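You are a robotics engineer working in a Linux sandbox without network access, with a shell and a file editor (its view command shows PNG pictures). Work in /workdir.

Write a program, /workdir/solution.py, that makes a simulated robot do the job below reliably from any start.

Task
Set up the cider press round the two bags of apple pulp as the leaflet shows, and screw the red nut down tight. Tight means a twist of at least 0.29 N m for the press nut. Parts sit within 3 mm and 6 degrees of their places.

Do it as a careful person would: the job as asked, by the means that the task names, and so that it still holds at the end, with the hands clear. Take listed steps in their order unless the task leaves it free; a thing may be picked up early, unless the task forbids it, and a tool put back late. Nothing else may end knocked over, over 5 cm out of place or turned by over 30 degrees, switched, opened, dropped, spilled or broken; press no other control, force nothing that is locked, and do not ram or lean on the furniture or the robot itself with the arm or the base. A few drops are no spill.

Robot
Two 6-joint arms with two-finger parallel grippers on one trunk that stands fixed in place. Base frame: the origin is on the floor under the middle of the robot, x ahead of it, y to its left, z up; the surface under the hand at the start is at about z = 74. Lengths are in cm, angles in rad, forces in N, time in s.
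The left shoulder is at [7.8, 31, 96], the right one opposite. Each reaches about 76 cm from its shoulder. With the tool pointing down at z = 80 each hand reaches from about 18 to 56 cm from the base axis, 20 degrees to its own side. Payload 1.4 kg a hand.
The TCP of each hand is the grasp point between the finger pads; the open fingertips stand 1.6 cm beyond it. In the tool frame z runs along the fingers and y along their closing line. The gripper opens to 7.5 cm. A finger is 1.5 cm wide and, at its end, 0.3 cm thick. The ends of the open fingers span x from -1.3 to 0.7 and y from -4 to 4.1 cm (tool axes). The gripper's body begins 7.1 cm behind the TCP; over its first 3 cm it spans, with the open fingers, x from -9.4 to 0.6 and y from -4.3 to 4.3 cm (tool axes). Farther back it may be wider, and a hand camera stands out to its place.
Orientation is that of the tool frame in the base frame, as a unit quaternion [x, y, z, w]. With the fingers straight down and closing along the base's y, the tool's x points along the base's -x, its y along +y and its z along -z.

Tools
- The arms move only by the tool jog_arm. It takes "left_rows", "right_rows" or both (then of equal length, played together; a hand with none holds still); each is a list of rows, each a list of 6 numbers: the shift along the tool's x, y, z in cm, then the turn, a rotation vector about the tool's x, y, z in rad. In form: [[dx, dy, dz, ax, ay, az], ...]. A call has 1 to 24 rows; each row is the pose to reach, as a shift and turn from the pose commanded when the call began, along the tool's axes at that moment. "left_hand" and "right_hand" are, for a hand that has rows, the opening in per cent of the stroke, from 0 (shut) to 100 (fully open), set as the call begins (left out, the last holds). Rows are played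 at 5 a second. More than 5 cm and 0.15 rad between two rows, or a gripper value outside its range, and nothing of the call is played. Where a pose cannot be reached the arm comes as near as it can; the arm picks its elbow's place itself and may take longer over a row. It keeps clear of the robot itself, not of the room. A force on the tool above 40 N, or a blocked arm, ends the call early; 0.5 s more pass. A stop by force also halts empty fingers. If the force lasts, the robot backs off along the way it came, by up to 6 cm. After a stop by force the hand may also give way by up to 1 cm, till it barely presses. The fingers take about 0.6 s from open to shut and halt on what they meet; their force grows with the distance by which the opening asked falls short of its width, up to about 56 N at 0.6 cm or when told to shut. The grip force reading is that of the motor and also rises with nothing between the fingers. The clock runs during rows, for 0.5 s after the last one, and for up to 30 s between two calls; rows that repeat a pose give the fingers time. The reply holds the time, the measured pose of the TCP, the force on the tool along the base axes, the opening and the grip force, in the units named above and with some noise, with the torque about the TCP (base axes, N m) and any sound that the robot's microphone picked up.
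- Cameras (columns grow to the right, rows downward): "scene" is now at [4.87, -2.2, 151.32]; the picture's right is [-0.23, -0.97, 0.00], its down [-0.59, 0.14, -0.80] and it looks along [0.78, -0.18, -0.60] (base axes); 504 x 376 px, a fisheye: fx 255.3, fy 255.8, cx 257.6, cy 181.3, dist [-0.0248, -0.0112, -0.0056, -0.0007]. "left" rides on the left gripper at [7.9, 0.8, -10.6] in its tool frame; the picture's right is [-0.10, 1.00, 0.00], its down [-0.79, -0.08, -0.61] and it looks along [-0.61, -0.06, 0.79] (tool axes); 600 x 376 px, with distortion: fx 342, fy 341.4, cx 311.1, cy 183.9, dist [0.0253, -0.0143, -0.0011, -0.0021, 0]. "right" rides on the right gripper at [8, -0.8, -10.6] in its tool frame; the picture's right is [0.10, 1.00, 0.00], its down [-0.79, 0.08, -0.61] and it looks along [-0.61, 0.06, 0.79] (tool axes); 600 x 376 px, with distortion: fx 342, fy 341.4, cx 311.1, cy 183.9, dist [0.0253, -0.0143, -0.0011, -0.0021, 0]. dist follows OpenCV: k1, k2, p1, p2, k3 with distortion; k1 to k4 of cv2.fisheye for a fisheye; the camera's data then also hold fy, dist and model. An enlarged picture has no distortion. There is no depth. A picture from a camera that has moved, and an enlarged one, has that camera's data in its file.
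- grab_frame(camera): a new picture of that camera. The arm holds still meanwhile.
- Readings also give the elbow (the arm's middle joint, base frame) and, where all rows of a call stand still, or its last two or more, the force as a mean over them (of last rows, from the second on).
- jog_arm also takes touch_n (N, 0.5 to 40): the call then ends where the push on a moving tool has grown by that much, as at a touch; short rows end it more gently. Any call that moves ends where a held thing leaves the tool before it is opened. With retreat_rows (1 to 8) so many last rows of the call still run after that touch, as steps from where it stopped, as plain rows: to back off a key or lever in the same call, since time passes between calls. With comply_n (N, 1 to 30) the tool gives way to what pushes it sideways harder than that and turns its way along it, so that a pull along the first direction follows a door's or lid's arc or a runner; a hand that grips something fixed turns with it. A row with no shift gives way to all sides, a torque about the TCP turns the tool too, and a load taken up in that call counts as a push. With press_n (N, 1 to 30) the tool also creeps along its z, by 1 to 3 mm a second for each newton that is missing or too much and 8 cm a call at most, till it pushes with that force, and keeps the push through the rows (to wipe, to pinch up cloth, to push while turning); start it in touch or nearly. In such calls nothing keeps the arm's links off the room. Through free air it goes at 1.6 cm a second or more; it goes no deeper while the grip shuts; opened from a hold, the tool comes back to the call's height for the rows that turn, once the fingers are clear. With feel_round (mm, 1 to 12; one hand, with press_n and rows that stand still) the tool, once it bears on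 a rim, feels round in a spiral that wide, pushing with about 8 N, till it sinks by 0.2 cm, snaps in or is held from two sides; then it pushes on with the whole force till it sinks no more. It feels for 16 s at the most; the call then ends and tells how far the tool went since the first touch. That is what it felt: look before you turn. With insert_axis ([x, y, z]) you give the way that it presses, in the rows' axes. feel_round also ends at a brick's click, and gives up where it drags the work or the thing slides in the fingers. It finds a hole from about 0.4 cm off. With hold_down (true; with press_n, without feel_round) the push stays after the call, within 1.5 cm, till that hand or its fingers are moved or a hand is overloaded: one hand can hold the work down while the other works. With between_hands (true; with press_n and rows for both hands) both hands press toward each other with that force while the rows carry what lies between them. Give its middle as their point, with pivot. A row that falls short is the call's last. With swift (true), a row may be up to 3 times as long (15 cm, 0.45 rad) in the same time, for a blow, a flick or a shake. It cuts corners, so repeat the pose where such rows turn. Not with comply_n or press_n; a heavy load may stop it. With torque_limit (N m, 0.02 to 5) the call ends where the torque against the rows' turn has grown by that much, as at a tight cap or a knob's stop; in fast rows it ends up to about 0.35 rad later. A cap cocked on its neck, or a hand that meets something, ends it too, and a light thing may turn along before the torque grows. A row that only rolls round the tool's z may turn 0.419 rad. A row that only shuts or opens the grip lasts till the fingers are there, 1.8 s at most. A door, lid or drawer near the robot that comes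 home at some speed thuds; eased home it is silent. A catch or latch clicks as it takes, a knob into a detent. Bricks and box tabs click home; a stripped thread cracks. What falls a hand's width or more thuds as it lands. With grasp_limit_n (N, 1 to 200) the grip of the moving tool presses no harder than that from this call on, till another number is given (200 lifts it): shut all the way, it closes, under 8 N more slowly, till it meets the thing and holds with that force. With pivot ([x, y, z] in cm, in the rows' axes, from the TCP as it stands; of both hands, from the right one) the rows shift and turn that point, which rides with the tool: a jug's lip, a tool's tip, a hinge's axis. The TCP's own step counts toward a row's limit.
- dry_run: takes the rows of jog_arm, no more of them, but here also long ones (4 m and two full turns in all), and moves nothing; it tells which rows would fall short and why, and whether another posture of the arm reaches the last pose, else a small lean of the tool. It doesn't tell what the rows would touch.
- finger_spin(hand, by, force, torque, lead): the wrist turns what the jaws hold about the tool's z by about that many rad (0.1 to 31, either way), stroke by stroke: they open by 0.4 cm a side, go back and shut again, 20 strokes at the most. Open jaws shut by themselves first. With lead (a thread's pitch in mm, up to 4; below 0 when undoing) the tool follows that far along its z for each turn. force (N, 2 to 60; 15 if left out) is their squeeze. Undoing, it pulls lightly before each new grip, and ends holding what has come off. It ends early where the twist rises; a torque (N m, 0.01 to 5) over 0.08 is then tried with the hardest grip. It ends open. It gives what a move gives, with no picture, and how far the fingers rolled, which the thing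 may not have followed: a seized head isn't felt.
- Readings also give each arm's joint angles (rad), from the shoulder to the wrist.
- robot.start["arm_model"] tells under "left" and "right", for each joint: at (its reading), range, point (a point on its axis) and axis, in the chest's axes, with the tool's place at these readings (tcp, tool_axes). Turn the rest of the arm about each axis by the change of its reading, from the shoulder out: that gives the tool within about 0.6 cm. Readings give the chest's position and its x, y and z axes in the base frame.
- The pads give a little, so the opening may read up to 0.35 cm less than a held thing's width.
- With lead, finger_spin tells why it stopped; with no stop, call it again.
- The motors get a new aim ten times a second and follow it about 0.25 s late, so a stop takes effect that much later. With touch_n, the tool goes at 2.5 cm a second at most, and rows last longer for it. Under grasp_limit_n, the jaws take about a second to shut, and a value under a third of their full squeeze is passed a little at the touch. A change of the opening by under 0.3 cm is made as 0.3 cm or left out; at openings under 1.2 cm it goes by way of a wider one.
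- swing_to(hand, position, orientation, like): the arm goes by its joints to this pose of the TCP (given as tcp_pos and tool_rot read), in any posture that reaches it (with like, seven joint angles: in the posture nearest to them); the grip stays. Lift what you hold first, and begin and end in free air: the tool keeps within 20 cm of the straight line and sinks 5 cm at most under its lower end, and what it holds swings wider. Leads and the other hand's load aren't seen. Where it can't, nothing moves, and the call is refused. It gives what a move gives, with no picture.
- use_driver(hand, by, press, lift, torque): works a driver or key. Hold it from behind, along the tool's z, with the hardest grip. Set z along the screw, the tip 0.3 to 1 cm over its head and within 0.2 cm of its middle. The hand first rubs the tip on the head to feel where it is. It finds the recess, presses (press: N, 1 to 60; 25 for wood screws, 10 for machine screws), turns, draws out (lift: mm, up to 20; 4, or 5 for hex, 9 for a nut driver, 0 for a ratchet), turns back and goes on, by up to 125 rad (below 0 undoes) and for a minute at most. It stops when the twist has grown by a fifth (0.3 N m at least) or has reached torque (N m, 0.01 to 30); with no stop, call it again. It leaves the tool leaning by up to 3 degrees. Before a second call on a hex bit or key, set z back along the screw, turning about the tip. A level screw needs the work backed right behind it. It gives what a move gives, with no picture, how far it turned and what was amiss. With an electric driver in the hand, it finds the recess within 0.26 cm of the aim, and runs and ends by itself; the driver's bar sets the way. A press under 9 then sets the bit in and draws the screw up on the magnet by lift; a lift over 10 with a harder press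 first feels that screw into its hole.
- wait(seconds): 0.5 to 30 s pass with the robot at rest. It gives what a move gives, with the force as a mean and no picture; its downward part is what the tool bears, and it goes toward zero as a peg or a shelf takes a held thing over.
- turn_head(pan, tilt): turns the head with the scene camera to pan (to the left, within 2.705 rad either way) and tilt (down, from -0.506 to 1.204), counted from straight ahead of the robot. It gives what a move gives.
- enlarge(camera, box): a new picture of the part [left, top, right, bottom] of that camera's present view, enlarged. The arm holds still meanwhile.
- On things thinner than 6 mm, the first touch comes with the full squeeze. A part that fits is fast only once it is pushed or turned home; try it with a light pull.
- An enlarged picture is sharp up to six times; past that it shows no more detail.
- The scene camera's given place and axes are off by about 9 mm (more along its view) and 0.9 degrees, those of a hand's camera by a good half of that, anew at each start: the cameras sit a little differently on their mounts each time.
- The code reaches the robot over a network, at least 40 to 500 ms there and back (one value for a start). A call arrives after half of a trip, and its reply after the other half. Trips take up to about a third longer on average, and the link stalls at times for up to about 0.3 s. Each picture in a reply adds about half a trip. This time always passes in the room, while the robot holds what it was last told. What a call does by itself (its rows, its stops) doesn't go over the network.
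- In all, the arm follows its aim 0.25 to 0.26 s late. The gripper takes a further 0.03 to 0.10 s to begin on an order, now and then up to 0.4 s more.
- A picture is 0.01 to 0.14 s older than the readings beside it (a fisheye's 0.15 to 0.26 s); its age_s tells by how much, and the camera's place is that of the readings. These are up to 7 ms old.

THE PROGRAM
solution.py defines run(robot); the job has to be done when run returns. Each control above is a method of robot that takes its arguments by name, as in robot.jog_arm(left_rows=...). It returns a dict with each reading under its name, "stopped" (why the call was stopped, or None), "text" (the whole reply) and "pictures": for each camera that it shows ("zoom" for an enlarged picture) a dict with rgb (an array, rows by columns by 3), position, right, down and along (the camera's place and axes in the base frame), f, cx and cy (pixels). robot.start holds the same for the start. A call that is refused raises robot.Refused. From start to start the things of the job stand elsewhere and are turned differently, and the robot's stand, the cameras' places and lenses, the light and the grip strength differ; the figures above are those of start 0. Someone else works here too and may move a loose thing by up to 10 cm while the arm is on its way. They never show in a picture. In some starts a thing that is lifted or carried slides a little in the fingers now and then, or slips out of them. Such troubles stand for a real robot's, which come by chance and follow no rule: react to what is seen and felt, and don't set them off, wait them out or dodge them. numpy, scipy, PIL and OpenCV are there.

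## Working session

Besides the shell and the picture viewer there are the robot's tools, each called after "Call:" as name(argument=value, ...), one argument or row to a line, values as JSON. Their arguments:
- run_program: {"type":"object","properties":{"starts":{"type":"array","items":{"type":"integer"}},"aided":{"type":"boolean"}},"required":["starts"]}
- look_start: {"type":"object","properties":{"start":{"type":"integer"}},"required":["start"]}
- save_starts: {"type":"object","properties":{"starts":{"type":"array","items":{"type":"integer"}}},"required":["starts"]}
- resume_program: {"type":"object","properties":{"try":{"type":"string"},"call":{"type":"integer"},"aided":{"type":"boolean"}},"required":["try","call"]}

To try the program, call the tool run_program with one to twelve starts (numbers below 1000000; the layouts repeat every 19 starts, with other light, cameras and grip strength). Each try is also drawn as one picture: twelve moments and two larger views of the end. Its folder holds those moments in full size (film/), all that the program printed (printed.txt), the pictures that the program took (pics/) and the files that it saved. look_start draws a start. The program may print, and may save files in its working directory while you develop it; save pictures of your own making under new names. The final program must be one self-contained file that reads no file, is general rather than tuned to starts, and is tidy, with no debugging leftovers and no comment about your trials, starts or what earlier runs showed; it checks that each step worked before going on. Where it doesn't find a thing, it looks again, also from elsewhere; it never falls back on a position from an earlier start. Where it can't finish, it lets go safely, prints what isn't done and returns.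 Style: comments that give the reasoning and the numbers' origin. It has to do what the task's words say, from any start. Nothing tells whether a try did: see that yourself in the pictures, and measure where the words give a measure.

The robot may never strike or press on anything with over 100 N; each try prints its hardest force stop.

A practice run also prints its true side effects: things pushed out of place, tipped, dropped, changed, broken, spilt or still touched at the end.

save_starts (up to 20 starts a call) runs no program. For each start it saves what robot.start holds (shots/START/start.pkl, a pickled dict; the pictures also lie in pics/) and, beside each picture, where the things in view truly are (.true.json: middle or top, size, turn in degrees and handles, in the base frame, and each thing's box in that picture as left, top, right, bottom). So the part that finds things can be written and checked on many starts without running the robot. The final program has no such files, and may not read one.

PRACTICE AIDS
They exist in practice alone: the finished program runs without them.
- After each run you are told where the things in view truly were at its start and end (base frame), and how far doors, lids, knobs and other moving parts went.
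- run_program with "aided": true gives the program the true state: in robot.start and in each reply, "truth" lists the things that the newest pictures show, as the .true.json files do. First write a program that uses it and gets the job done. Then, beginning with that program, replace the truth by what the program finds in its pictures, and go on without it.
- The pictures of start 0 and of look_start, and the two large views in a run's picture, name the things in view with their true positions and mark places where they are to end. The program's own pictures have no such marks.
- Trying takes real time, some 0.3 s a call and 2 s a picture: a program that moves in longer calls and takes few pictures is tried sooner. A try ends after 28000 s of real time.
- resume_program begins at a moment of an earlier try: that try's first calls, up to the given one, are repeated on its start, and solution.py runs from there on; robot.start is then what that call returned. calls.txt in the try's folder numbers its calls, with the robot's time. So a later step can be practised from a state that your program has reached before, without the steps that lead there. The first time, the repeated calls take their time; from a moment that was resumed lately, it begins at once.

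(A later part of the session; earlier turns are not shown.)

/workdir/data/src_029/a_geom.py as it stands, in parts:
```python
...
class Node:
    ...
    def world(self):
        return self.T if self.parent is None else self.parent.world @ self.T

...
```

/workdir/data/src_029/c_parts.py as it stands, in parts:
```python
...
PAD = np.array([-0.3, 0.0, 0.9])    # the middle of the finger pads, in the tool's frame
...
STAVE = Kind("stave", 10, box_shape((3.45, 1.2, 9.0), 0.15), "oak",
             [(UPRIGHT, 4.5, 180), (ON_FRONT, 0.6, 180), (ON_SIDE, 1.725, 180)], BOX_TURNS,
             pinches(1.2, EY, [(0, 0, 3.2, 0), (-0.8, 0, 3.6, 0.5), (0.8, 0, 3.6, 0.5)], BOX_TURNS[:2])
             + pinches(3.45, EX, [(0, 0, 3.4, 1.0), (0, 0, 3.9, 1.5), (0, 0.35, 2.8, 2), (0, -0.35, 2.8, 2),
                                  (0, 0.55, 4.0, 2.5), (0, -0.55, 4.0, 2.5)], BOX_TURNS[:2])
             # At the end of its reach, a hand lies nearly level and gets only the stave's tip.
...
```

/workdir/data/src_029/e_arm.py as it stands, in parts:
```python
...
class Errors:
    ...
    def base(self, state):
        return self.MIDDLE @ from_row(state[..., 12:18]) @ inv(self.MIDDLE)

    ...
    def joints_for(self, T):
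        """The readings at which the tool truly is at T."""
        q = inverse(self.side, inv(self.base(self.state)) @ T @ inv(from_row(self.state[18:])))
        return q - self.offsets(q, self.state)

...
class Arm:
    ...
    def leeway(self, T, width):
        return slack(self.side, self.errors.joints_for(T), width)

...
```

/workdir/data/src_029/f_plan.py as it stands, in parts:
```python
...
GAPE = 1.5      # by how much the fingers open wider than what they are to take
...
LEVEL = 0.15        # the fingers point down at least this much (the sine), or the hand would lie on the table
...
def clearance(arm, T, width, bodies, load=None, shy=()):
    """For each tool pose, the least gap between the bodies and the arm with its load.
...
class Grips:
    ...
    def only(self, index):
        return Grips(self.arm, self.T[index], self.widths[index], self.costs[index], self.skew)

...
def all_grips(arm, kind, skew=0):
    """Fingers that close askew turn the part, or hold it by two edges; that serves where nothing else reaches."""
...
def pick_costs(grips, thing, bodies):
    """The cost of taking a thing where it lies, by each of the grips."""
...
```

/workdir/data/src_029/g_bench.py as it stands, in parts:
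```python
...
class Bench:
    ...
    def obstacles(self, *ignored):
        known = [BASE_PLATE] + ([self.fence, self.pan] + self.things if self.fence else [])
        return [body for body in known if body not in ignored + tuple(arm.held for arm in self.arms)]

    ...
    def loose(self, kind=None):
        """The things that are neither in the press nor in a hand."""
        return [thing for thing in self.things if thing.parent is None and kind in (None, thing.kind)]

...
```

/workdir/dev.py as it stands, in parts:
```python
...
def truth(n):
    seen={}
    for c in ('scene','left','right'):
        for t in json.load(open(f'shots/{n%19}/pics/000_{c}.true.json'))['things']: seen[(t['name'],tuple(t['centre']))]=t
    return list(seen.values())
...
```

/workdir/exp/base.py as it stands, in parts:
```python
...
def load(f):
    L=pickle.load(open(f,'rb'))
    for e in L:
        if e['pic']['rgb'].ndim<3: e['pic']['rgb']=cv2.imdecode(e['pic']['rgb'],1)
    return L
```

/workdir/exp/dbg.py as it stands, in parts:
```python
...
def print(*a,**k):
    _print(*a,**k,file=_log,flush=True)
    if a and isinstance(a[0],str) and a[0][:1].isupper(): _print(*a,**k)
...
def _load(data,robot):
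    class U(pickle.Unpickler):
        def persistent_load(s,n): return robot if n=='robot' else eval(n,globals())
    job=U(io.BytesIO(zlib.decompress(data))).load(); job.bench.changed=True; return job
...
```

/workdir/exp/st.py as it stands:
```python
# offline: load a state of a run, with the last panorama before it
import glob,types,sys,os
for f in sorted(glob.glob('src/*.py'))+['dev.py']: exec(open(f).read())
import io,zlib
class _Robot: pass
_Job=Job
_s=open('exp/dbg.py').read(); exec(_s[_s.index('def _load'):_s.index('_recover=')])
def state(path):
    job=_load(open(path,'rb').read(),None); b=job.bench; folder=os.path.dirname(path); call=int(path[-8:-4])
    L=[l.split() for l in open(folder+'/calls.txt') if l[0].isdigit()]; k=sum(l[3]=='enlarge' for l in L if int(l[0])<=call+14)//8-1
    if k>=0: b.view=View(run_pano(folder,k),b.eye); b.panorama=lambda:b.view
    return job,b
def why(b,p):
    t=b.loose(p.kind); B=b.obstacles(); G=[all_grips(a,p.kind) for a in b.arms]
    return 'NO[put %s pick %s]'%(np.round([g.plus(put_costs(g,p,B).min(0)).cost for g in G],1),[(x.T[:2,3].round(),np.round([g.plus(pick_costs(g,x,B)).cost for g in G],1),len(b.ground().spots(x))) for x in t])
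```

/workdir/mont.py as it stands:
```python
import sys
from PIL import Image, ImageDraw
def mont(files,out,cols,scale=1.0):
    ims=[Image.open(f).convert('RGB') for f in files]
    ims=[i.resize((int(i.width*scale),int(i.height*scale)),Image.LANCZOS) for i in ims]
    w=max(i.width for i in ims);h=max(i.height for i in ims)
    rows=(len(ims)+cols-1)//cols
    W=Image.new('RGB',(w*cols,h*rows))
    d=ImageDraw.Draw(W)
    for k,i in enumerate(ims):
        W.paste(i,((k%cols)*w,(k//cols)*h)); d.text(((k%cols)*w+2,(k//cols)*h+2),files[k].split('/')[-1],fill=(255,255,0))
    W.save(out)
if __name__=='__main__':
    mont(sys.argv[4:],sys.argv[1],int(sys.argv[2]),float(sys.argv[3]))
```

View /tmp/m.png

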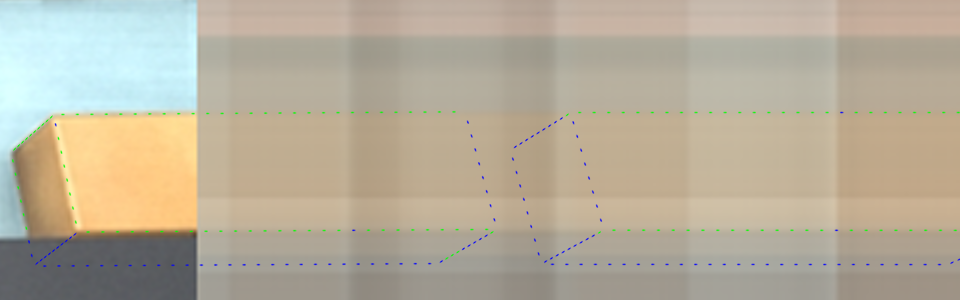

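```bash
cd /workdir && export OMP_NUM_THREADS=1 OPENBLAS_NUM_THREADS=1; python3 - <<'E'
import json,glob
for n in range(19):
    T=json.load(open(glob.glob(f'shots/{n}/pics/*scene*.true.json')[0]))
    T=T if isinstance(T,list) else T.get('things',T)
    xs=[(t['centre'][0],t['centre'][1],t['name'].split()[-1]) for t in T]
    print(n,len(T),min(xs),max(xs),[t['centre'][:2] for t in T if 'pan' in t['name']])
for f in sorted(glob.glob('runs/*/truth.txt')):
    l=open(f).readline()
    if l:
        T=json.loads(l)[1]; n=int(f.split('start')[1].split('/')[0]); xs=[(t['centre'][0],t['centre'][1],t['name'].split()[-1]) for t in T]
        print(n%19,n,min(xs),max(xs),[t['centre'][:2] for t in T if 'pan' in t['name']])
E
grep -v '^     ' runs/029_start89/log.txt | tail -62 | cut -c1-200 | head -48
```

```text
0 16 (38.9, 22.2, 'stave') (69.3, 1.9, 'stave') [[51.5, -9.8]]
1 16 (34.5, -21.0, 'block') (59.3, 27.0, 'stave') [[47.8, -0.2]]
2 16 (23.1, 12.0, 'stave') (55.4, -3.7, 'stave') [[38.1, -14.0]]
3 16 (38.1, 30.6, 'stave') (71.0, 15.3, 'stave') [[56.7, 0.0]]
4 16 (22.2, 20.7, 'stave') (55.6, 6.5, 'stave') [[37.0, -4.5]]
5 16 (38.6, 19.8, 'stave') (67.6, 15.1, 'stave') [[57.0, -8.4]]
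6 16 (28.6, 25.5, 'stave') (63.7, 19.0, 'stave') [[42.9, 4.4]]
7 16 (32.8, 5.5, 'stave') (66.1, -2.8, 'stave') [[46.0, -14.5]]
8 16 (24.5, -21.0, 'block') (62.2, 13.1, 'stave') [[39.7, -0.9]]
9 16 (32.8, -24.7, 'block') (67.0, 11.3, 'stave') [[46.6, -3.3]]
10 16 (30.3, 31.0, 'stave') (61.5, 13.1, 'stave') [[53.2, -6.0]]
11 16 (30.8, 9.2, 'stave') (71.7, 6.1, 'stave') [[46.4, -10.6]]
12 16 (22.4, 15.4, 'stave') (54.6, 1.2, 'stave') [[36.4, -11.0]]
13 16 (37.4, 19.1, 'stave') (76.8, 1.7, 'stave') [[51.7, -15.6]]
14 16 (23.9, -20.1, 'block') (55.2, 12.0, 'stave') [[39.0, 1.0]]
15 16 (24.5, -31.0, 'block') (52.7, 14.6, 'stave') [[42.1, -7.8]]
16 16 (23.2, 35.6, 'stave') (52.7, 26.1, 'stave') [[40.6, 4.7]]
17 16 (28.5, 34.7, 'bag') (65.0, 11.1, 'stave') [[40.3, -2.2]]
18 16 (19.5, -31.0, 'block') (46.9, 13.3, 'stave') [[32.2, -8.6]]
0 57 (38.9, 22.2, 'stave') (69.3, 1.9, 'stave') [[51.5, -9.8]]
1 58 (34.5, -21.0, 'block') (59.3, 26.9, 'stave') [[47.8, -0.2]]
6 6 (28.6, 25.5, 'stave') (63.7, 19.0, 'stave') [[42.9, 4.4]]
3 60 (38.1, 30.6, 'stave') (71.0, 15.3, 'stave') [[56.7, 0.0]]
5 62 (38.6, 19.8, 'stave') (67.6, 15.1, 'stave') [[57.0, -8.4]]
7 64 (32.8, 5.5, 'stave') (66.1, -2.8, 'stave') [[46.0, -14.5]]
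10 67 (30.3, 31.1, 'stave') (61.5, 13.1, 'stave') [[53.2, -6.0]]
11 68 (30.8, 9.2, 'stave') (71.7, 6.1, 'stave') [[46.4, -10.5]]
13 70 (37.4, 19.1, 'stave') (76.8, 1.7, 'stave') [[51.7, -15.6]]
14 71 (23.9, -20.1, 'block') (55.2, 12.0, 'stave') [[39.0, 1.0]]
15 72 (24.5, -31.0, 'block') (52.7, 14.6, 'stave') [[42.1, -7.8]]
18 75 (19.5, -31.0, 'block') (46.9, 13.3, 'stave') [[32.2, -8.6]]
6 6 (28.6, 25.5, 'stave') (63.7, 19.0, 'stave') [[42.9, 4.4]]
0 76 (38.9, 22.2, 'stave') (69.3, 1.9, 'stave') [[51.5, -9.8]]
3 79 (38.1, 30.6, 'stave') (71.0, 15.3, 'stave') [[56.7, 0.0]]
10 86 (30.3, 31.1, 'stave') (61.5, 13.1, 'stave') [[53.2, -6.0]]
11 87 (30.8, 9.2, 'stave') (71.7, 6.1, 'stave') [[46.4, -10.5]]
13 89 (37.4, 19.1, 'stave') (76.8, 1.7, 'stave') [[51.7, -15.6]]
15 91 (24.5, -31.0, 'block') (52.7, 14.6, 'stave') [[42.1, -7.8]]
18 94 (19.5, -31.0, 'block') (46.9, 13.3, 'stave') [[32.2, -8.6]]
  L94 c829 t1624 r 0.00 0.92 hand [-0.05  0.03 -0.01 -0.28  0.07  0.15]
  L95 c834 t1666 l 0.00 0.80 hand [-0.05  0.06  0.03 -0.15 -0.07 -0.04]
  L96 c839 t1709 r 0.00 0.89 hand [-0.04 -0.11 -0.16  0.03 -0.05  0.  ]
  L97 c844 t1752 l 0.00 0.83 hand [-0.04  0.09 -0.02 -0.06 -0.1  -0.08]
  L98 c849 t1794 r 0.00 0.87 hand [-0.11  0.06 -0.13 -0.04  0.07 -0.03]
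plan stave right 2.2 2.2 0 [44.23  7.06 78.91] -> [ 42.   -22.58  81.81] True
  L99 c854 t1832 r 0.81 0.81 hand [ 0.02 -0.   -0.    0.    0.02  0.01] stave [ 0.01 -0.04 -0.08  0.65 -1.22  3.64] [0.31 0.2  0.37]
  L100 c856 t1835 r 0.99 0.99 hand [ 0.02  0.02  0.01 -0.01 -0.    0.07] stave [-0.04  0.05 -0.08  0.26  1.83  4.55] [0.29 0.14 0.23]
   gripped 1.06 of 1.20 lean 24 [0.65 0.   1.13 0.   0.2  0.  ]
  L101 c875 t1869 r 0.92 0.90 hand [ 0.05  0.18 -0.04 -0.17  0.05 -0.13] stave [ 0.06 -0.01  0.05 -0.18 -0.72 -0.17] [0.06 0.01 0.07]
  L102 c883 t1879 r 0.83 0.90 hand [ 0.02  0.02 -0.01 -0.17 -0.07  0.01] stave [-0.01 -0.    0.01  0.09 -0.06 -0.16] [0.06 0.01 0.06]
   lower -> -0.09 (end -0.10 entry 1.57) [-0.07  0.04  0.09 -0.01  0.19 -0.15] [0.5 0.2 5.3]
  L103 c902 t1902 r 0.85 0.89 hand [-0.02 -0.01 -0.   -0.   -0.01  0.11] stave [-0.    0.05 -0.01  0.1  -0.24 -0.17] [0.08 0.01 0.1 ]
   rests [ 0.   -0.05 -0.01 -0.1   0.24 -0.17]
  placed stave 0.05 cm 0.3 deg
== state 902 fill stave real 4485 cpu 1860
plan stave left 18.9 17.0 30 [75.48  0.98 78.46] -> [34.3  -3.31 78.5 ] False
  L104 c915 t1925 l 0.97 0.97 hand [-0.03 -0.01  0.03 -0.01 -0.03 -0.  ] stave [ 0.09  0.18  0.01 -0.    0.01 -1.81] [0.14 0.24 0.11]
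  L105 c917 t1928 l 0.89 0.89 hand [-0.09 -0.06 -0.03  0.01 -0.03 -0.03] stave [ 0.14 -0.06 -0.04  0.01  0.01 -1.37] [0.11 0.17 0.09]
Trouble: the fingers didn't close on the stave
== recover 927
  L106 c937 survey 20 things 130s pan [ 44.78 -16.01] -94.4 weak []
plan stave right 9.6 9.6 0 [43.24  3.93 75.17] -> [ 38.7  -19.72  81.77] True
  L107 c943 t1998 r 0.98 0.88 hand [ 0.1  -0.02  0.   -0.08  0.13 -0.01] stave [-0.35  1.32 -0.74  2.28  0.39 -0.29] [0.11 0.27 0.11]
  L108 c947 t2003 r 0.98 0.98 hand [-0.1  -0.06 -0.01  0.03 -0.01 -0.03] stave [-0.03  0.09  0.1   0.48 -0.13  0.33] [0.09 0.2  0.09]
   gripped 3.39 of 3.45 lean 18 [ 0.03  0.   -0.06  0.   -0.21  0.  ]
  L109 c959 t2026 r 0.92 0.79 hand [-0.02  0.03 -0.04  0.13 -0.06  0.07] stave [ 0.03 -0.01  0.04  0.46  0.23  0.3 ] [0.01 0.04 0.03]
  L110 c962 t2030 r 0.94 0.85 hand [-0.03  0.    0.06  0.15  0.07 -0.13] stave [ 0.01 -0.01  0.01  0.06  0.03  0.31] [0.01 0.03 0.03]
   lower -> -0.11 (end -0.10 entry 1.57) [-0.29 -0.15  0.11 -0.21  0.79 -0.2 ] [-1.2 -0.4  3.1]
  L111 c987 t2060 r 0.90 0.82 hand [ 0.01  0.06  0.05 -0.1   0.01  0.14] stave [-0.07  0.01  0.06  0.04  0.23  0.56] [0.05 0.03 0.04]
   rests [ 0.07  0.01 -0.06 -0.04  0.23 -0.55]
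  placed stave 0.07 cm 0.6 deg
== state 987 fill stave real 4781 cpu 2007
Trouble: no hand can bring a stave to its place
== recover 987
  L112 c996 survey 20 things 3s pan [ 44.79 -16.01] -94.4 weak []
Trouble: no hand can bring a stave to its place
== recover 996
  L113 c1004 survey 20 things 3s pan [ 44.79 -16.01] -94.4 weak []
Trouble: no hand can bring a stave to its place
== recover 1004
  L114 c1012 survey 20 things 3s pan [ 44.79 -16.01] -94.4 weak []
Trouble: no hand can bring a stave to its place
== recover 1012
  L115 c1020 survey 20 things 2s pan [ 44.79 -16.01] -94.4 weak []
Trouble: no hand can bring a stave to its place
Giving up: no hand can bring a stave to its place
Not done: 1 x stave not in place; 1 x hoop not in place; 2 x half board not in place; 2 x block not in place; 1 x drilled block not in place; 1 x washer not in place; 1 x nut not in place; the nut isn
```

```bash
cd /workdir && export OMP_NUM_THREADS=1 OPENBLAS_NUM_THREADS=1; grep -n '^plan\|survey\|Trouble\|!!\|gripped' runs/029_start89/log.txt | cut -c1-170 | head -64; python3 - <<'E'
import json
last=None
for l in open('runs/029_start89/truth.txt'):
    c,T=json.loads(l)
    s=[(t['centre'],t['yaw'],t['tilt']) for t in T if 'stave' in t['name'] and (t['centre'][0]>68 or t['tilt']>10 and t['centre'][2]<79)]
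    if s!=last: print(c,s)
    last=s
E
python3 mont.py /tmp/m.png 2 0.55 runs/029_start89/L104.jpg runs/029_start89/L105.jpg;python3 mont.py /tmp/m2.png 1 0.55 runs/029_start89/L001.jpg
```

```text
2:  !! call 1 jog_arm []
3:  !! call 6 enlarge ['4.36 times; it has an f, cx and cy of its own']
4:  L1 c13 survey 20 things 57s pan [ 50.5  -16.33] -94.0 weak [('stave', array([39.,  7., 79.]), np.float64(0.58))]
5:  !! call 17 grab_frame ['taken']
13:plan bag left 6.1 1.3 0 [57.91 24.06 77.65] -> [36.3  -4.31 77.25] False
16:   gripped 4.79 of 4.85 lean 24 [ 0.09  0.   -0.02  0.   -0.01  0.  ]
32:plan bag right 2.9 2.9 0 [36.25 -4.35 77.26] -> [ 53.9  -16.58  80.58] True
35:   gripped 4.49 of 4.30 lean 12 [-0.02  0.   -0.02  0.   -0.06  0.  ]
55:plan bag left 9.8 3.6 0 [42.9  24.   77.65] -> [37.3  -5.31 77.25] False
58:   gripped 4.41 of 4.30 lean 0 [0.07 0.   0.12 0.   0.24 0.  ]
73:plan bag right 3.9 3.9 0 [37.17 -5.35 77.21] -> [ 47.11 -16.12  80.58] True
75:Trouble: the bag isn't where it was seen
77:  L25 c217 survey 20 things 196s pan [ 50.5  -16.33] -93.9 weak [('stave', array([32.,  6., 75.]), np.float64(0.55))]
78:plan bag right 5.0 5.0 0 [ 36.6  -10.55  77.25] -> [ 47.11 -16.1   80.58] True
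81:   gripped 4.12 of 3.95 lean 0 [ 0.    0.   -0.07  0.    0.04  0.  ]
97:plan bag right 3.6 3.6 0 [ 47.26 -16.12  80.6 ] -> [ 47.09 -16.12  80.58] True
100:   gripped 4.50 of 4.30 lean 12 [-0.01  0.   -0.15  0.    0.09  0.  ]
105:plan bag right 2.9 2.9 0 [ 46.83 -16.22  80.52] -> [ 47.09 -16.12  80.58] True
108:   gripped 4.37 of 4.30 lean 12 [ 0.05  0.    0.06  0.   -0.1   0.  ]
116:   gripped 0.38 of 0.34 lean 1 [ 0.01  0.   -0.05  0.    0.05 -0.  ]
117:  L42 c361 survey 20 things 173s pan [ 44.76 -15.99] -94.5 weak [('stave', array([32.,  6., 75.]), np.float64(0.53))]
118:plan stave right 1.9 1.9 0 [38.58  6.99 78.86] -> [ 51.86 -16.55  81.8 ] True
121:   gripped 3.40 of 3.45 lean 24 [ 0.09  0.   -0.02  0.    0.13  0.  ]
140:plan stave left 3.1 3.1 0 [36.04 18.34 78.86] -> [ 50.82 -12.28  81.81] True
143:   gripped 1.09 of 1.20 lean 48 [0.04 0.   0.04 0.   0.2  0.  ]
161:plan stave left 2.1 2.1 0 [44.61  7.01 78.76] -> [47.47 -9.42 81.83] True
164:Trouble: the stave isn't where it was seen
166:  L55 c470 survey 20 things 162s pan [ 44.79 -15.99] -94.4 weak [('stave', array([44.,  7., 79.]), np.float64(0.49))]
167:plan stave left 2.1 2.1 0 [42.76 17.52 78.86] -> [47.47 -9.42 81.83] True
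170:   gripped 1.09 of 1.20 lean 36 [ 0.06  0.    0.07  0.   -0.16  0.  ]
197:plan stave left 2.8 2.8 0 [47.21 16.35 78.86] -> [43.07 -9.09 81.79] True
200:   gripped 1.11 of 1.20 lean 36 [-0.08  0.   -0.05  0.   -0.15  0.  ]
219:plan stave right 4.4 4.4 0 [50.54 14.08 78.86] -> [ 39.31 -11.39  81.82] True
222:   gripped 1.09 of 1.20 lean 60 [-0.16  0.   -0.13  0.   -0.11  0.  ]
244:plan stave left 3.9 2.6 0 [56.55  7.03 78.86] -> [33.3   0.69 78.5 ] False
247:   gripped 3.42 of 3.45 lean 36 [-0.05  0.   -0.02  0.    0.26  0.  ]
262:plan stave right 0.6 0.6 0 [33.32  0.72 78.49] -> [ 50.18 -20.62  81.81] True
265:   gripped 1.11 of 1.20 lean 12 [-0.05  0.   -0.06  0.    0.18  0.  ]
284:plan stave right 4.9 4.9 0 [60.17  7.97 78.86] -> [ 46.39 -22.94  81.82] True
287:   gripped 1.09 of 1.20 lean 60 [0.15 0.   0.05 0.   0.07 0.  ]
304:plan stave right 5.5 5.5 0 [44.01  6.95 78.89] -> [ 41.99 -22.59  81.82] True
305:  L87 c790 survey 20 things 156s pan [ 44.77 -16.01] -94.5 weak [('stave', array([31.,  5., 76.]), np.float64(0.54))]
306:plan stave right 1.5 1.5 0 [46.82  6.08 78.79] -> [ 42.04 -22.56  81.82] True
309:Trouble: the stave isn't where it was seen
311:  L90 c814 survey 19 things 147s pan [ 44.77 -16.01] -94.5 weak [('stave', array([44.,  7., 79.]), np.float64(0.55))]
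320:plan stave right 2.2 2.2 0 [44.23  7.06 78.91] -> [ 42.   -22.58  81.81] True
323:   gripped 1.06 of 1.20 lean 24 [0.65 0.   1.13 0.   0.2  0.  ]
341:plan stave left 18.9 17.0 30 [75.48  0.98 78.46] -> [34.3  -3.31 78.5 ] False
344:Trouble: the fingers didn't close on the stave
346:  L106 c937 survey 20 things 130s pan [ 44.78 -16.01] -94.4 weak []
347:plan stave right 9.6 9.6 0 [43.24  3.93 75.17] -> [ 38.7  -19.72  81.77] True
350:   gripped 3.39 of 3.45 lean 18 [ 0.03  0.   -0.06  0.   -0.21  0.  ]
369:Trouble: no hand can bring a stave to its place
371:  L112 c996 survey 20 things 3s pan [ 44.79 -16.01] -94.4 weak []
372:Trouble: no hand can bring a stave to its place
374:  L113 c1004 survey 20 things 3s pan [ 44.79 -16.01] -94.4 weak []
375:Trouble: no hand can bring a stave to its place
377:  L114 c1012 survey 20 things 3s pan [ 44.79 -16.01] -94.4 weak []
378:Trouble: no hand can bring a stave to its place
380:  L115 c1020 survey 20 things 2s pan [ 44.79 -16.01] -94.4 weak []
381:Trouble: no hand can bring a stave to its place
384:  L116 c1029 survey 20 things 2s pan [ 44.79 -16.01] -94.4 weak []
1 [([76.8, 1.7, 78.5], 57.0, 0)]
51 [([76.8, 1.7, 78.5], 57.0, 0), ([48.2, 6.8, 78.8], 103.0, 20)]
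796 [([76.8, 1.7, 78.5], 57.0, 0), ([48.4, 6.9, 78.8], 103.0, 17)]
797 [([76.8, 1.7, 78.5], 57.0, 0), ([48.4, 6.9, 78.8], 103.0, 16)]
798 [([76.8, 1.7, 78.5], 57.0, 0), ([48.6, 6.9, 78.9], 103.0, 14)]
800 [([76.8, 1.7, 78.5], 57.0, 0), ([48.4, 6.9, 78.8], 103.0, 17)]
803 [([76.8, 1.7, 78.5], 57.0, 0), ([48.2, 6.8, 78.8], 103.0, 20)]
857 [([76.8, 1.7, 78.5], 57.0, 0), ([48.6, 7.2, 78.9], 105.0, 15)]
859 [([76.8, 1.7, 78.5], 57.0, 0), ([48.3, 6.9, 78.7], 106.0, 21)]
860 [([76.8, 1.7, 78.5], 57.0, 0), ([48.3, 7.0, 78.7], 105.0, 21)]
861 [([76.8, 1.7, 78.5], 57.0, 0), ([48.3, 7.0, 78.7], 104.0, 22)]
862 [([76.8, 1.7, 78.5], 57.0, 0), ([48.4, 7.1, 78.7], 103.0, 21)]
863 [([76.8, 1.7, 78.5], 57.0, 0), ([48.5, 7.2, 78.8], 101.0, 19)]
864 [([76.8, 1.7, 78.5], 57.0, 0), ([48.6, 7.3, 78.8], 100.0, 19)]
865 [([76.8, 1.7, 78.5], 57.0, 0), ([48.5, 7.6, 78.7], 89.0, 23)]
866 [([76.8, 1.7, 78.5], 57.0, 0), ([48.4, 7.6, 78.7], 90.0, 24)]
868 [([76.8, 1.7, 78.5], 57.0, 0), ([43.8, 4.6, 76.6], 78.0, 90)]
924 [([81.3, -1.3, 74.7], 60.0, 89), ([43.8, 4.6, 76.6], 78.0, 90)]
925 [([81.3, -1.3, 74.6], 60.0, 90), ([43.8, 4.6, 76.6], 78.0, 90)]
952 [([81.3, -1.3, 74.6], 60.0, 90), ([43.6, 4.2, 78.5], 78.0, 90)]
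953 [([81.3, -1.3, 74.6], 60.0, 90)]
```

View /tmp/m.png

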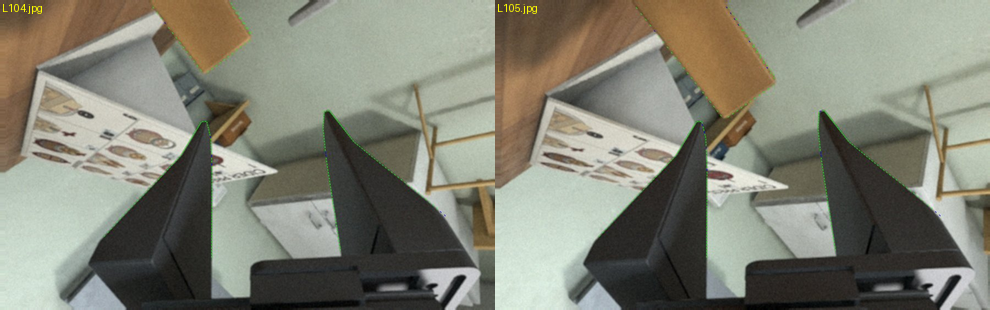

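View /tmp/m2.png

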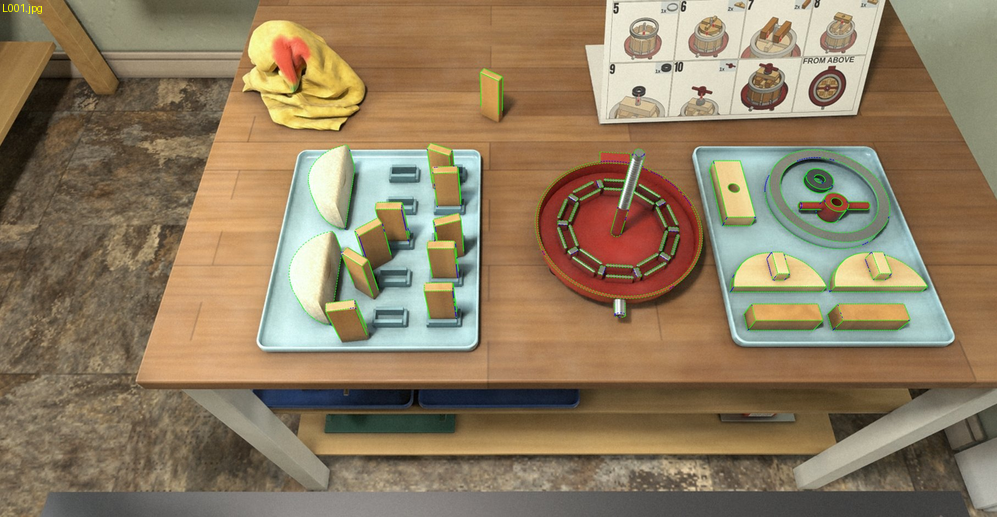

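```bash
cd /workdir && export OMP_NUM_THREADS=1 OPENBLAS_NUM_THREADS=1; cat > /tmp/a.py <<'E'
exec(open('exp/st.py').read())
np.set_printoptions(precision=2,suppress=True,linewidth=190)
job=_load(open('runs/029_start89/state0902.bin','rb').read(),None); b=job.bench
t=[t for t in b.loose(STAVE) if t.T[0,3]>70][0]; print(t.T)
for a in b.arms:
    print(a.name,a.errors.base(a.errors.state)[:3,3], a.errors.state[:12], 'shunned',len(a.shunned))
    for skew in (0,15,30,45):
        g=all_grips(a,STAVE,skew); T=t.world@g.T; down=T[:,2,2]<-LEVEL; g=g.only(np.flatnonzero(down)); T=t.world@g.T
        q=a.errors.joints_for(T); room=a.leeway(T,5); k=np.argsort(-room)[:4]
        c=pick_costs(g,t,b.obstacles())
        print(' skew',skew,np.isfinite(c).sum())
        for i in k:
            if room[i]>-0.3: print('   room %.2f cost %.1f+%.1f w %.1f'%(room[i],c[i],g.costs[i],g.widths[i]),q[i],'z',T[i,:3,2],'y',T[i,:3,1],'x',T[i,2,0].round(2),'pad',(g.T[i]@np.r_[PAD,1])[:3],clearance(a,T[i][None],g.widths[i]+GAPE,b.obstacles()))
E
python3 /tmp/a.py
```

```text
[[ 0.54 -0.84  0.   75.48]
 [ 0.84  0.54  0.    0.98]
 [ 0.    0.    1.   78.46]
 [ 0.    0.    0.    1.  ]]
left [ 0.09 -0.75 -0.14] [ 0.01  0.    0.01 -0.02  0.01  0.02  0.   -0.    0.   -0.   -0.    0.  ] shunned 1
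 skew 0 0
   room -0.04 cost inf+3.0 w 3.5 [ 0.32  1.52  0.54 -0.3   1.31 -0.06] z [ 0.83 -0.53 -0.17] y [0.54 0.84 0.  ] x -0.98 pad [0.  0.6 4.2] [-1.96]
   room -0.23 cost inf+3.0 w 3.5 [ 0.33  1.58  0.35 -0.1   1.32 -0.07] z [ 0.82 -0.53 -0.24] y [0.54 0.84 0.  ] x -0.97 pad [0.  0.6 4.2] [-0.95]
 skew 15 0
   room 0.05 cost inf+3.0 w 3.9 [ 0.35  1.49  0.63 -0.36  1.39 -0.31] z [ 0.85 -0.5  -0.17] y [0.52 0.81 0.26] x -0.95 pad [0.  0.6 4.2] [-1.5]
   room 0.04 cost inf+3.0 w 3.9 [ 0.4   1.48  0.62 -0.34  1.64  0.  ] z [ 0.94 -0.3  -0.17] y [0.31 0.95 0.  ] x -0.98 pad [0.  0.6 4.2] [-1.96]
   room -0.05 cost inf+3.0 w 3.9 [ 0.36  1.5   0.53 -0.21  1.42 -0.32] z [ 0.85 -0.47 -0.23] y [0.52 0.81 0.26] x -0.94 pad [-0.   0.6  4.2] [-0.52]
   room -0.08 cost inf+3.0 w 3.9 [ 0.39  1.51  0.5  -0.18  1.64  0.01] z [ 0.92 -0.3  -0.24] y [0.31 0.95 0.  ] x -0.97 pad [0.  0.6 4.2] [-0.95]
 skew 30 1
   room 0.10 cost inf+3.0 w 4.3 [ 0.38  1.48  0.68 -0.42  1.46 -0.56] z [ 0.87 -0.46 -0.15] y [0.47 0.73 0.5 ] x -0.85 pad [0.  0.6 4.2] [-0.6]
   room 0.03 cost 9.4+3.0 w 4.3 [ 0.39  1.48  0.61 -0.3   1.5  -0.56] z [ 0.88 -0.42 -0.21] y [0.47 0.73 0.5 ] x -0.84 pad [-0.   0.6  4.2] [0.28]
   room -0.02 cost inf+3.0 w 4.3 [ 0.38  1.53  0.56 -0.36  1.46 -0.56] z [ 0.87 -0.46 -0.15] y [0.47 0.73 0.5 ] x -0.85 pad [0.  0.  4.2] [-0.6]
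   room -0.09 cost inf+3.0 w 4.3 [ 0.4   1.51  0.49 -0.15  1.55 -0.56] z [ 0.88 -0.39 -0.27] y [0.47 0.73 0.5 ] x -0.82 pad [0.  0.6 4.2] [0.33]
 skew 45 0
   room 0.07 cost inf+3.0 w 4.8 [ 0.42  1.5   0.65 -0.39  1.58 -0.81] z [ 0.91 -0.38 -0.17] y [0.38 0.59 0.71] x -0.69 pad [0.  0.6 4.2] [-0.18]
   room -0.03 cost inf+3.0 w 4.8 [ 0.43  1.52  0.55 -0.27  1.65 -0.8 ] z [ 0.92 -0.33 -0.22] y [0.38 0.59 0.71] x -0.67 pad [0.  0.6 4.2] [-0.19]
   room -0.04 cost inf+2.5 w 4.8 [ 0.43  1.53  0.54 -0.26  1.65 -0.8 ] z [ 0.92 -0.33 -0.22] y [0.38 0.59 0.71] x -0.67 pad [-0.    0.55  4.  ] [-0.19]
   room -0.07 cost inf+3.0 w 4.8 [ 0.42  1.56  0.51 -0.32  1.58 -0.81] z [ 0.91 -0.38 -0.17] y [0.38 0.59 0.71] x -0.69 pad [0.  0.  4.2] [-0.18]
right [-0.56 -1.37 -0.13] [-0.   -0.   -0.01  0.03 -0.02  0.02  0.   -0.   -0.   -0.   -0.   -0.  ] shunned 2
 skew 0 0
 skew 15 0
   room -0.23 cost inf+3.0 w 1.6 [ 0.34  1.6   0.35 -0.24  1.19 -0.09] z [ 0.73  0.66 -0.17] y [-0.67  0.74  0.  ] x -0.98 pad [-1.3  0.   4.2] [-2.96]
 skew 30 0
   room 0.08 cost inf+3.0 w 2.1 [ 0.41  1.46  0.66 -0.42  1.52 -0.03] z [ 0.88  0.45 -0.17] y [-0.46  0.89  0.  ] x -0.98 pad [-1.3  0.   4.2] [-1.96]
   room -0.03 cost inf+3.0 w 2.1 [ 0.41  1.48  0.55 -0.25  1.52 -0.03] z [ 0.86  0.44 -0.24] y [-0.46  0.89  0.  ] x -0.97 pad [-1.3  0.   4.2] [-1.]
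 skew 45 0
   room 0.04 cost inf+3.0 w 2.5 [ 0.37  1.48  0.62 -0.34  1.2  -0.92] z [ 0.7   0.68 -0.22] y [-0.59  0.38 -0.71] x -0.67 pad [-1.3 -0.   4.2] [-2.23]
   room 0.04 cost inf+3.0 w 2.5 [ 0.36  1.5   0.62 -0.4   1.13 -0.9 ] z [ 0.67  0.72 -0.17] y [-0.59  0.38 -0.71] x -0.69 pad [-1.3 -0.   4.2] [-3.]
   room 0.01 cost inf+3.0 w 2.5 [ 0.39  1.47  0.59 -0.26  1.27 -0.93] z [ 0.73  0.64 -0.26] y [-0.59  0.38 -0.71] x -0.66 pad [-1.3  0.   4.2] [-1.47]
   room -0.01 cost inf+3.0 w 2.5 [ 0.48  1.5   0.57 -0.36  1.85  0.03] z [ 0.96  0.21 -0.17] y [-0.21  0.98  0.  ] x -0.98 pad [-1.3  0.   4.2] [-1.96]
```

```bash
cd /workdir && grep -n '^def \|^class \|    def ' src/a_geom.py | tr '\n' ';' | cut -c1-2500; sed -n '/    def distance/,/^class Node/p' src/a_geom.py; sed -n '/^def apply/,/^def /p;/^def rot(/,/^def /p' src/a_geom.py; head -30 src/a_geom.py
```

```text
19:def unit(v):;24:def dot(a, b):;28:def rot(vector):;33:def rot_vector(R):;37:def pose(R=np.eye(3), p=(0, 0, 0)):;45:def shift(x=0.0, y=0.0, z=0.0):;49:def turned(about_x=0.0, about_y=0.0, about_z=0.0):;54:def flat(x=0.0, y=0.0, z=0.0, yaw=0.0):;58:def inv(T):;63:def apply(T, points):;67:def to_row(T):;72:def from_row(row):;77:def between(A, B, fractions):;82:def gap(A, B):;88:def yaw_of(T):;92:def tilt_of(T):;96:def wrap(angle):;104:def in_box(points, low, high):;110:class Solid:;113:    def __init__(self, normals, offsets, frame, bounds, outer=None, bore=None):;119:    def distance(self, points):;131:    def entry(self, eye, rays):;140:        def cylinder(radius):;154:class Shape:;164:    def __init__(self, spacing=0.3):;168:    def _edge(self, frame, points, along, face_a, face_b, radius, crease):;174:    def _steps(self, length):;178:    def line(self, a, b, face_a, face_b, radius=0.0, crease=True, frame=np.eye(4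)):;183:    def arc(self, r, z, up, out=1, span=(0, 2 * np.pi), radius=0.0, crease=True, frame=np.eye(4)):;190:    def sides(self, r, z0, z1, span=(0, 2 * np.pi), frame=np.eye(4)):;197:    def box(self, low, high, radius=0.0, bore=None, frame=np.eye(4), edges="all"):;211:    def cylinder(self, r, z0, z1, bore=None, radius=0.0, frame=np.eye(4), rims=(-1, 1)):;221:    def half_disc(self, r, chord, z0, z1, frame=np.eye(4)):;233:    def hull(self, corners):;239:    def loft(self, rings, creases=(), levels=None):;257:    def finish(self, reach):;264:    def distance(self, points, within=np.inf):;272:    def entry(self, eye, rays):;280:class Node:;287:    def __init__(self, T, parent=None, shape=None, kind=None):;293:    def world(self):;296:    def place(self, T):;299:    def hang_on(self, parent):;303:    def rides_on(self, other):;
    def distance(self, points):
        """Signed distance; exact for boxes and cylinders, too small off the corners of a hull."""
        p = points @ self.to_local[:3, :3].T + self.to_local[:3, 3]
        d = self.normals @ p.T - self.offsets[:, None]
        if len(d) > 6:
            return d.max(0)
        if self.outer:
            d = np.vstack([d, np.hypot(p[:, 0], p[:, 1]) - self.outer])
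        if self.bore:
            d = np.vstack([d, self.bore - np.hypot(p[:, 0], p[:, 1])])
        return np.sqrt((np.maximum(d, 0) ** 2).sum(0)) + np.minimum(d.max(0), 0)

    def entry(self, eye, rays):
        """The multiple of each ray at which it first meets the solid (inf: never)."""
        o = self.to_local[:3, :3] @ eye + self.to_local[:3, 3]
        v = rays @ self.to_local[:3, :3].T
        speed = self.normals @ v.T + 1e-12
        t = (self.offsets - self.normals @ o)[:, None] / speed
        near = np.where(speed < 0, t, 0).max(0).clip(0)
        far = np.where(speed > 0, t, np.inf).min(0)

        def cylinder(radius):
            a, b = v[:, 0] ** 2 + v[:, 1] ** 2 + 1e-12, v[:, :2] @ o[:2]
            half = np.sqrt(np.maximum(b * b - a * (o[:2] @ o[:2] - radius ** 2), 0))
            return (-b - half) / a, (-b + half) / a

        if self.outer:
            first, last = cylinder(self.outer)
            near, far = np.maximum(near, first), np.minimum(far, last)
        if self.bore:
            first, last = cylinder(self.bore)
            near = np.where((near >= first) & (near < last), last, near)
        return np.where(near < far, near, np.inf)


class Shape:
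    """A rigid thing, built up from boxes, cylinders and hulls.

    An edge sample holds a point, the edge's direction, the normals of the two faces
    that meet there, the radius to which it is rounded, and whether it shows as a
    crease too or only as an outline. A rounded edge's point lies on the rounding's
    axis, so that the side of a cylinder is just an edge with a large radius. Its shade
    tells whether the first face is known to be lighter (1) or darker (-1) than what adjoins it.
    """

    def __init__(self, spacing=0.3):
        self.spacing, self.shade = spacing, 0
        self.solids, self.samples, self.surface = [], [], []

    def _edge(self, frame, points, along, face_a, face_b, radius, crease):
        R, ones = frame[:3, :3], np.ones((len(points), 1))
        self.samples.append(np.hstack(
            [apply(frame, points)] + [ones * v @ R.T for v in (along, face_a, face_b)]
            + [ones * radius, ones * crease, ones * self.shade]))

    def _steps(self, length):
        n = max(1, int(length / self.spacing + 0.613))
        return (np.arange(n)[:, None] + 0.5) / n

    def line(self, a, b, face_a, face_b, radius=0.0, crease=True, frame=np.eye(4)):
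        a, b = np.array(a, float), np.array(b, float)
        points = a + (b - a) * self._steps(np.linalg.norm(b - a))
        self._edge(frame, points, unit(b - a), face_a, face_b, radius, crease)

    def arc(self, r, z, up, out=1, span=(0, 2 * np.pi), radius=0.0, crease=True, frame=np.eye(4)):
        """The rim between a flat face (up = +-1) and a round one (out = -1 for a bore)."""
        a = span[0] + (span[1] - span[0]) * self._steps(r * (span[1] - span[0]))
        radial = np.cos(a) * EX + np.sin(a) * EY
        points = radial * (r - out * radius) + (z - up * radius) * EZ
        self._edge(frame, points, np.cross(EZ, radial), up * EZ, out * radial, radius, crease)

    def sides(self, r, z0, z1, span=(0, 2 * np.pi), frame=np.eye(4)):
        """The outline of a cylinder's wall, in four sectors."""
        a = np.linspace(*span, 5)[:, None] + 1e-3
        radial = np.cos(a) * EX + np.sin(a) * EY
        for n0, n1 in zip(radial, radial[1:]):
            self.line(z0 * EZ, z1 * EZ, n0, n1, r, False, frame)

    def box(self, low, high, radius=0.0, bore=None, frame=np.eye(4), edges="all"):
        low, high = np.array(low, float), np.array(high, float)
        self.solids.append(Solid(np.r_[np.eye(3), -np.eye(3)], np.r_[high, -low], frame, (low, high), bore=bore))
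        middle, half = (low + high) / 2, (high - low) / 2 - radius
        for k, si, sj in itertools.product(range(3), (-1, 1), (-1, 1)):
            along, ni, nj = np.eye(3)[k], si * np.eye(3)[k - 1], sj * np.eye(3)[k - 2]
            if edges == "all" or (edges == "top" and (ni + nj)[2] > 0):
                point = middle + (ni + nj) * half
                self.line(point - along * half, point + along * half, ni, nj, radius, True, frame)
        if bore:
            self.arc(bore, high[2], 1, -1, frame=frame)
            self.arc(bore, low[2], -1, -1, frame=frame)
        return self

    def cylinder(self, r, z0, z1, bore=None, radius=0.0, frame=np.eye(4), rims=(-1, 1)):
        self.solids.append(Solid([EZ, -EZ], [z1, -z0], frame, ((-r, -r, z0), (r, r, z1)), r, bore))
        for up in rims:
            self.arc(r, z1 if up > 0 else z0, up, radius=radius, frame=frame)
            if bore:
                self.arc(bore, z1 if up > 0 else z0, up, -1, frame=frame)
        if rims:
            self.sides(r, z0 + radius, z1 - radius, frame=frame)
        return self

    def half_disc(self, r, chord, z0, z1, frame=np.eye(4)):
        """The part of a cylinder beyond the plane y = chord."""
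        self.solids.append(Solid([EZ, -EZ, -EY], [z1, -z0, -chord], frame, ((-r, chord, z0), (r, r, z1)), r))
        a = np.arcsin(chord / r)
        x = r * np.cos(a)
        for s, z in ((-1, z0), (1, z1)):
            self.arc(r, z, s, span=(a, np.pi - a), frame=frame)
            self.line((-x, chord, z), (x, chord, z), s * EZ, -EY, frame=frame)
            self.line((s * x, chord, z0), (s * x, chord, z1), -EY, (s * x / r, chord / r, 0), frame=frame)
        self.sides(r, z0, z1, (a, np.pi - a), frame)
        return self

    def hull(self, corners):
        hull = ConvexHull(np.reshape(corners, (-1, 3)))
        planes = np.unique(hull.equations.round(3), axis=0)
        self.solids.append(Solid(planes[:, :3], -planes[:, 3], np.eye(4), (hull.min_bound, hull.max_bound)))
        return self

    def loft(self, rings, creases=(), levels=None):
        """The edges of a skin over rings of corners, which follow each other along z.

        creases: the corners whose edges show as lines; levels: the rings that make edges.
        """
        rings = np.array(rings, float)
        following = np.roll(rings, -1, axis=1)
        faces = unit(np.cross(following[1:] - rings[:-1], rings[1:] - following[:-1]))
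        faces *= np.sign(dot(faces, rings[:-1] - rings[:-1].mean(1, keepdims=True)).sum())
        cap = np.ones_like(faces[:1]) * EZ * np.sign(rings[-1, 0, 2] - rings[0, 0, 2])
        capped = np.concatenate([-cap, faces, cap])
        for i, j in np.ndindex(rings.shape[:2]):
            if i < len(faces):
                self.line(rings[i, j], rings[i + 1, j], faces[i, j - 1], faces[i, j], crease=j in creases)
            if levels is None or i in levels:
                self.line(rings[i, j], following[i, j], capped[i, j], capped[i + 1, j], crease=False)
        return self

    def finish(self, reach):
        """reach: the radius about the origin within which the whole shape lies."""
        self.reach = reach
        self.corners = np.vstack([solid.corners for solid in self.solids])
        self.edges = np.vstack(self.samples) if self.samples else np.zeros((0, 15))
        return self

    def distance(self, points, within=np.inf):
        """Signed distance of each point, as far as it is under `within`."""
        nearest = np.full(len(points), float(within))
        for solid in self.solids:
            near = in_box(points, solid.low - within, solid.high + within)
            nearest[near] = np.minimum(nearest[near], solid.distance(points[near]))
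        return nearest

    def entry(self, eye, rays):
        hit = np.full(len(rays), np.inf)
        near = np.linalg.norm(np.cross(unit(rays), eye), axis=1) < self.reach
        if near.any():
            hit[near] = np.min([solid.entry(eye, rays[near]) for solid in self.solids], axis=0)
        return hit


class Node:
def rot(vector):
    shape = np.shape(vector)
    return Rotation.from_rotvec(np.reshape(vector, (-1, 3))).as_matrix().reshape(shape + (3,))


def rot_vector(R):
def apply(T, points):
    return points @ np.swapaxes(T[..., :3, :3], -1, -2) + T[..., None, :3, 3]


def to_row(T):
import copy
import functools
import itertools

import cv2
import numpy as np
from scipy.ndimage import grey_opening
from scipy.spatial import ConvexHull
from scipy.spatial.transform import Rotation

# --------------------------------------------------------------------------
# Poses: 4 x 4 matrices, lengths in cm
# --------------------------------------------------------------------------

EX, EY, EZ = np.eye(3)
rad = np.radians


def unit(v):
    v = np.asarray(v, float)
    return v / np.maximum(np.linalg.norm(v, axis=-1, keepdims=True), 1e-12)


def dot(a, b):
    return (a * b).sum(-1)


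def rot(vector):
    shape = np.shape(vector)
    return Rotation.from_rotvec(np.reshape(vector, (-1, 3))).as_matrix().reshape(shape + (3,))
```

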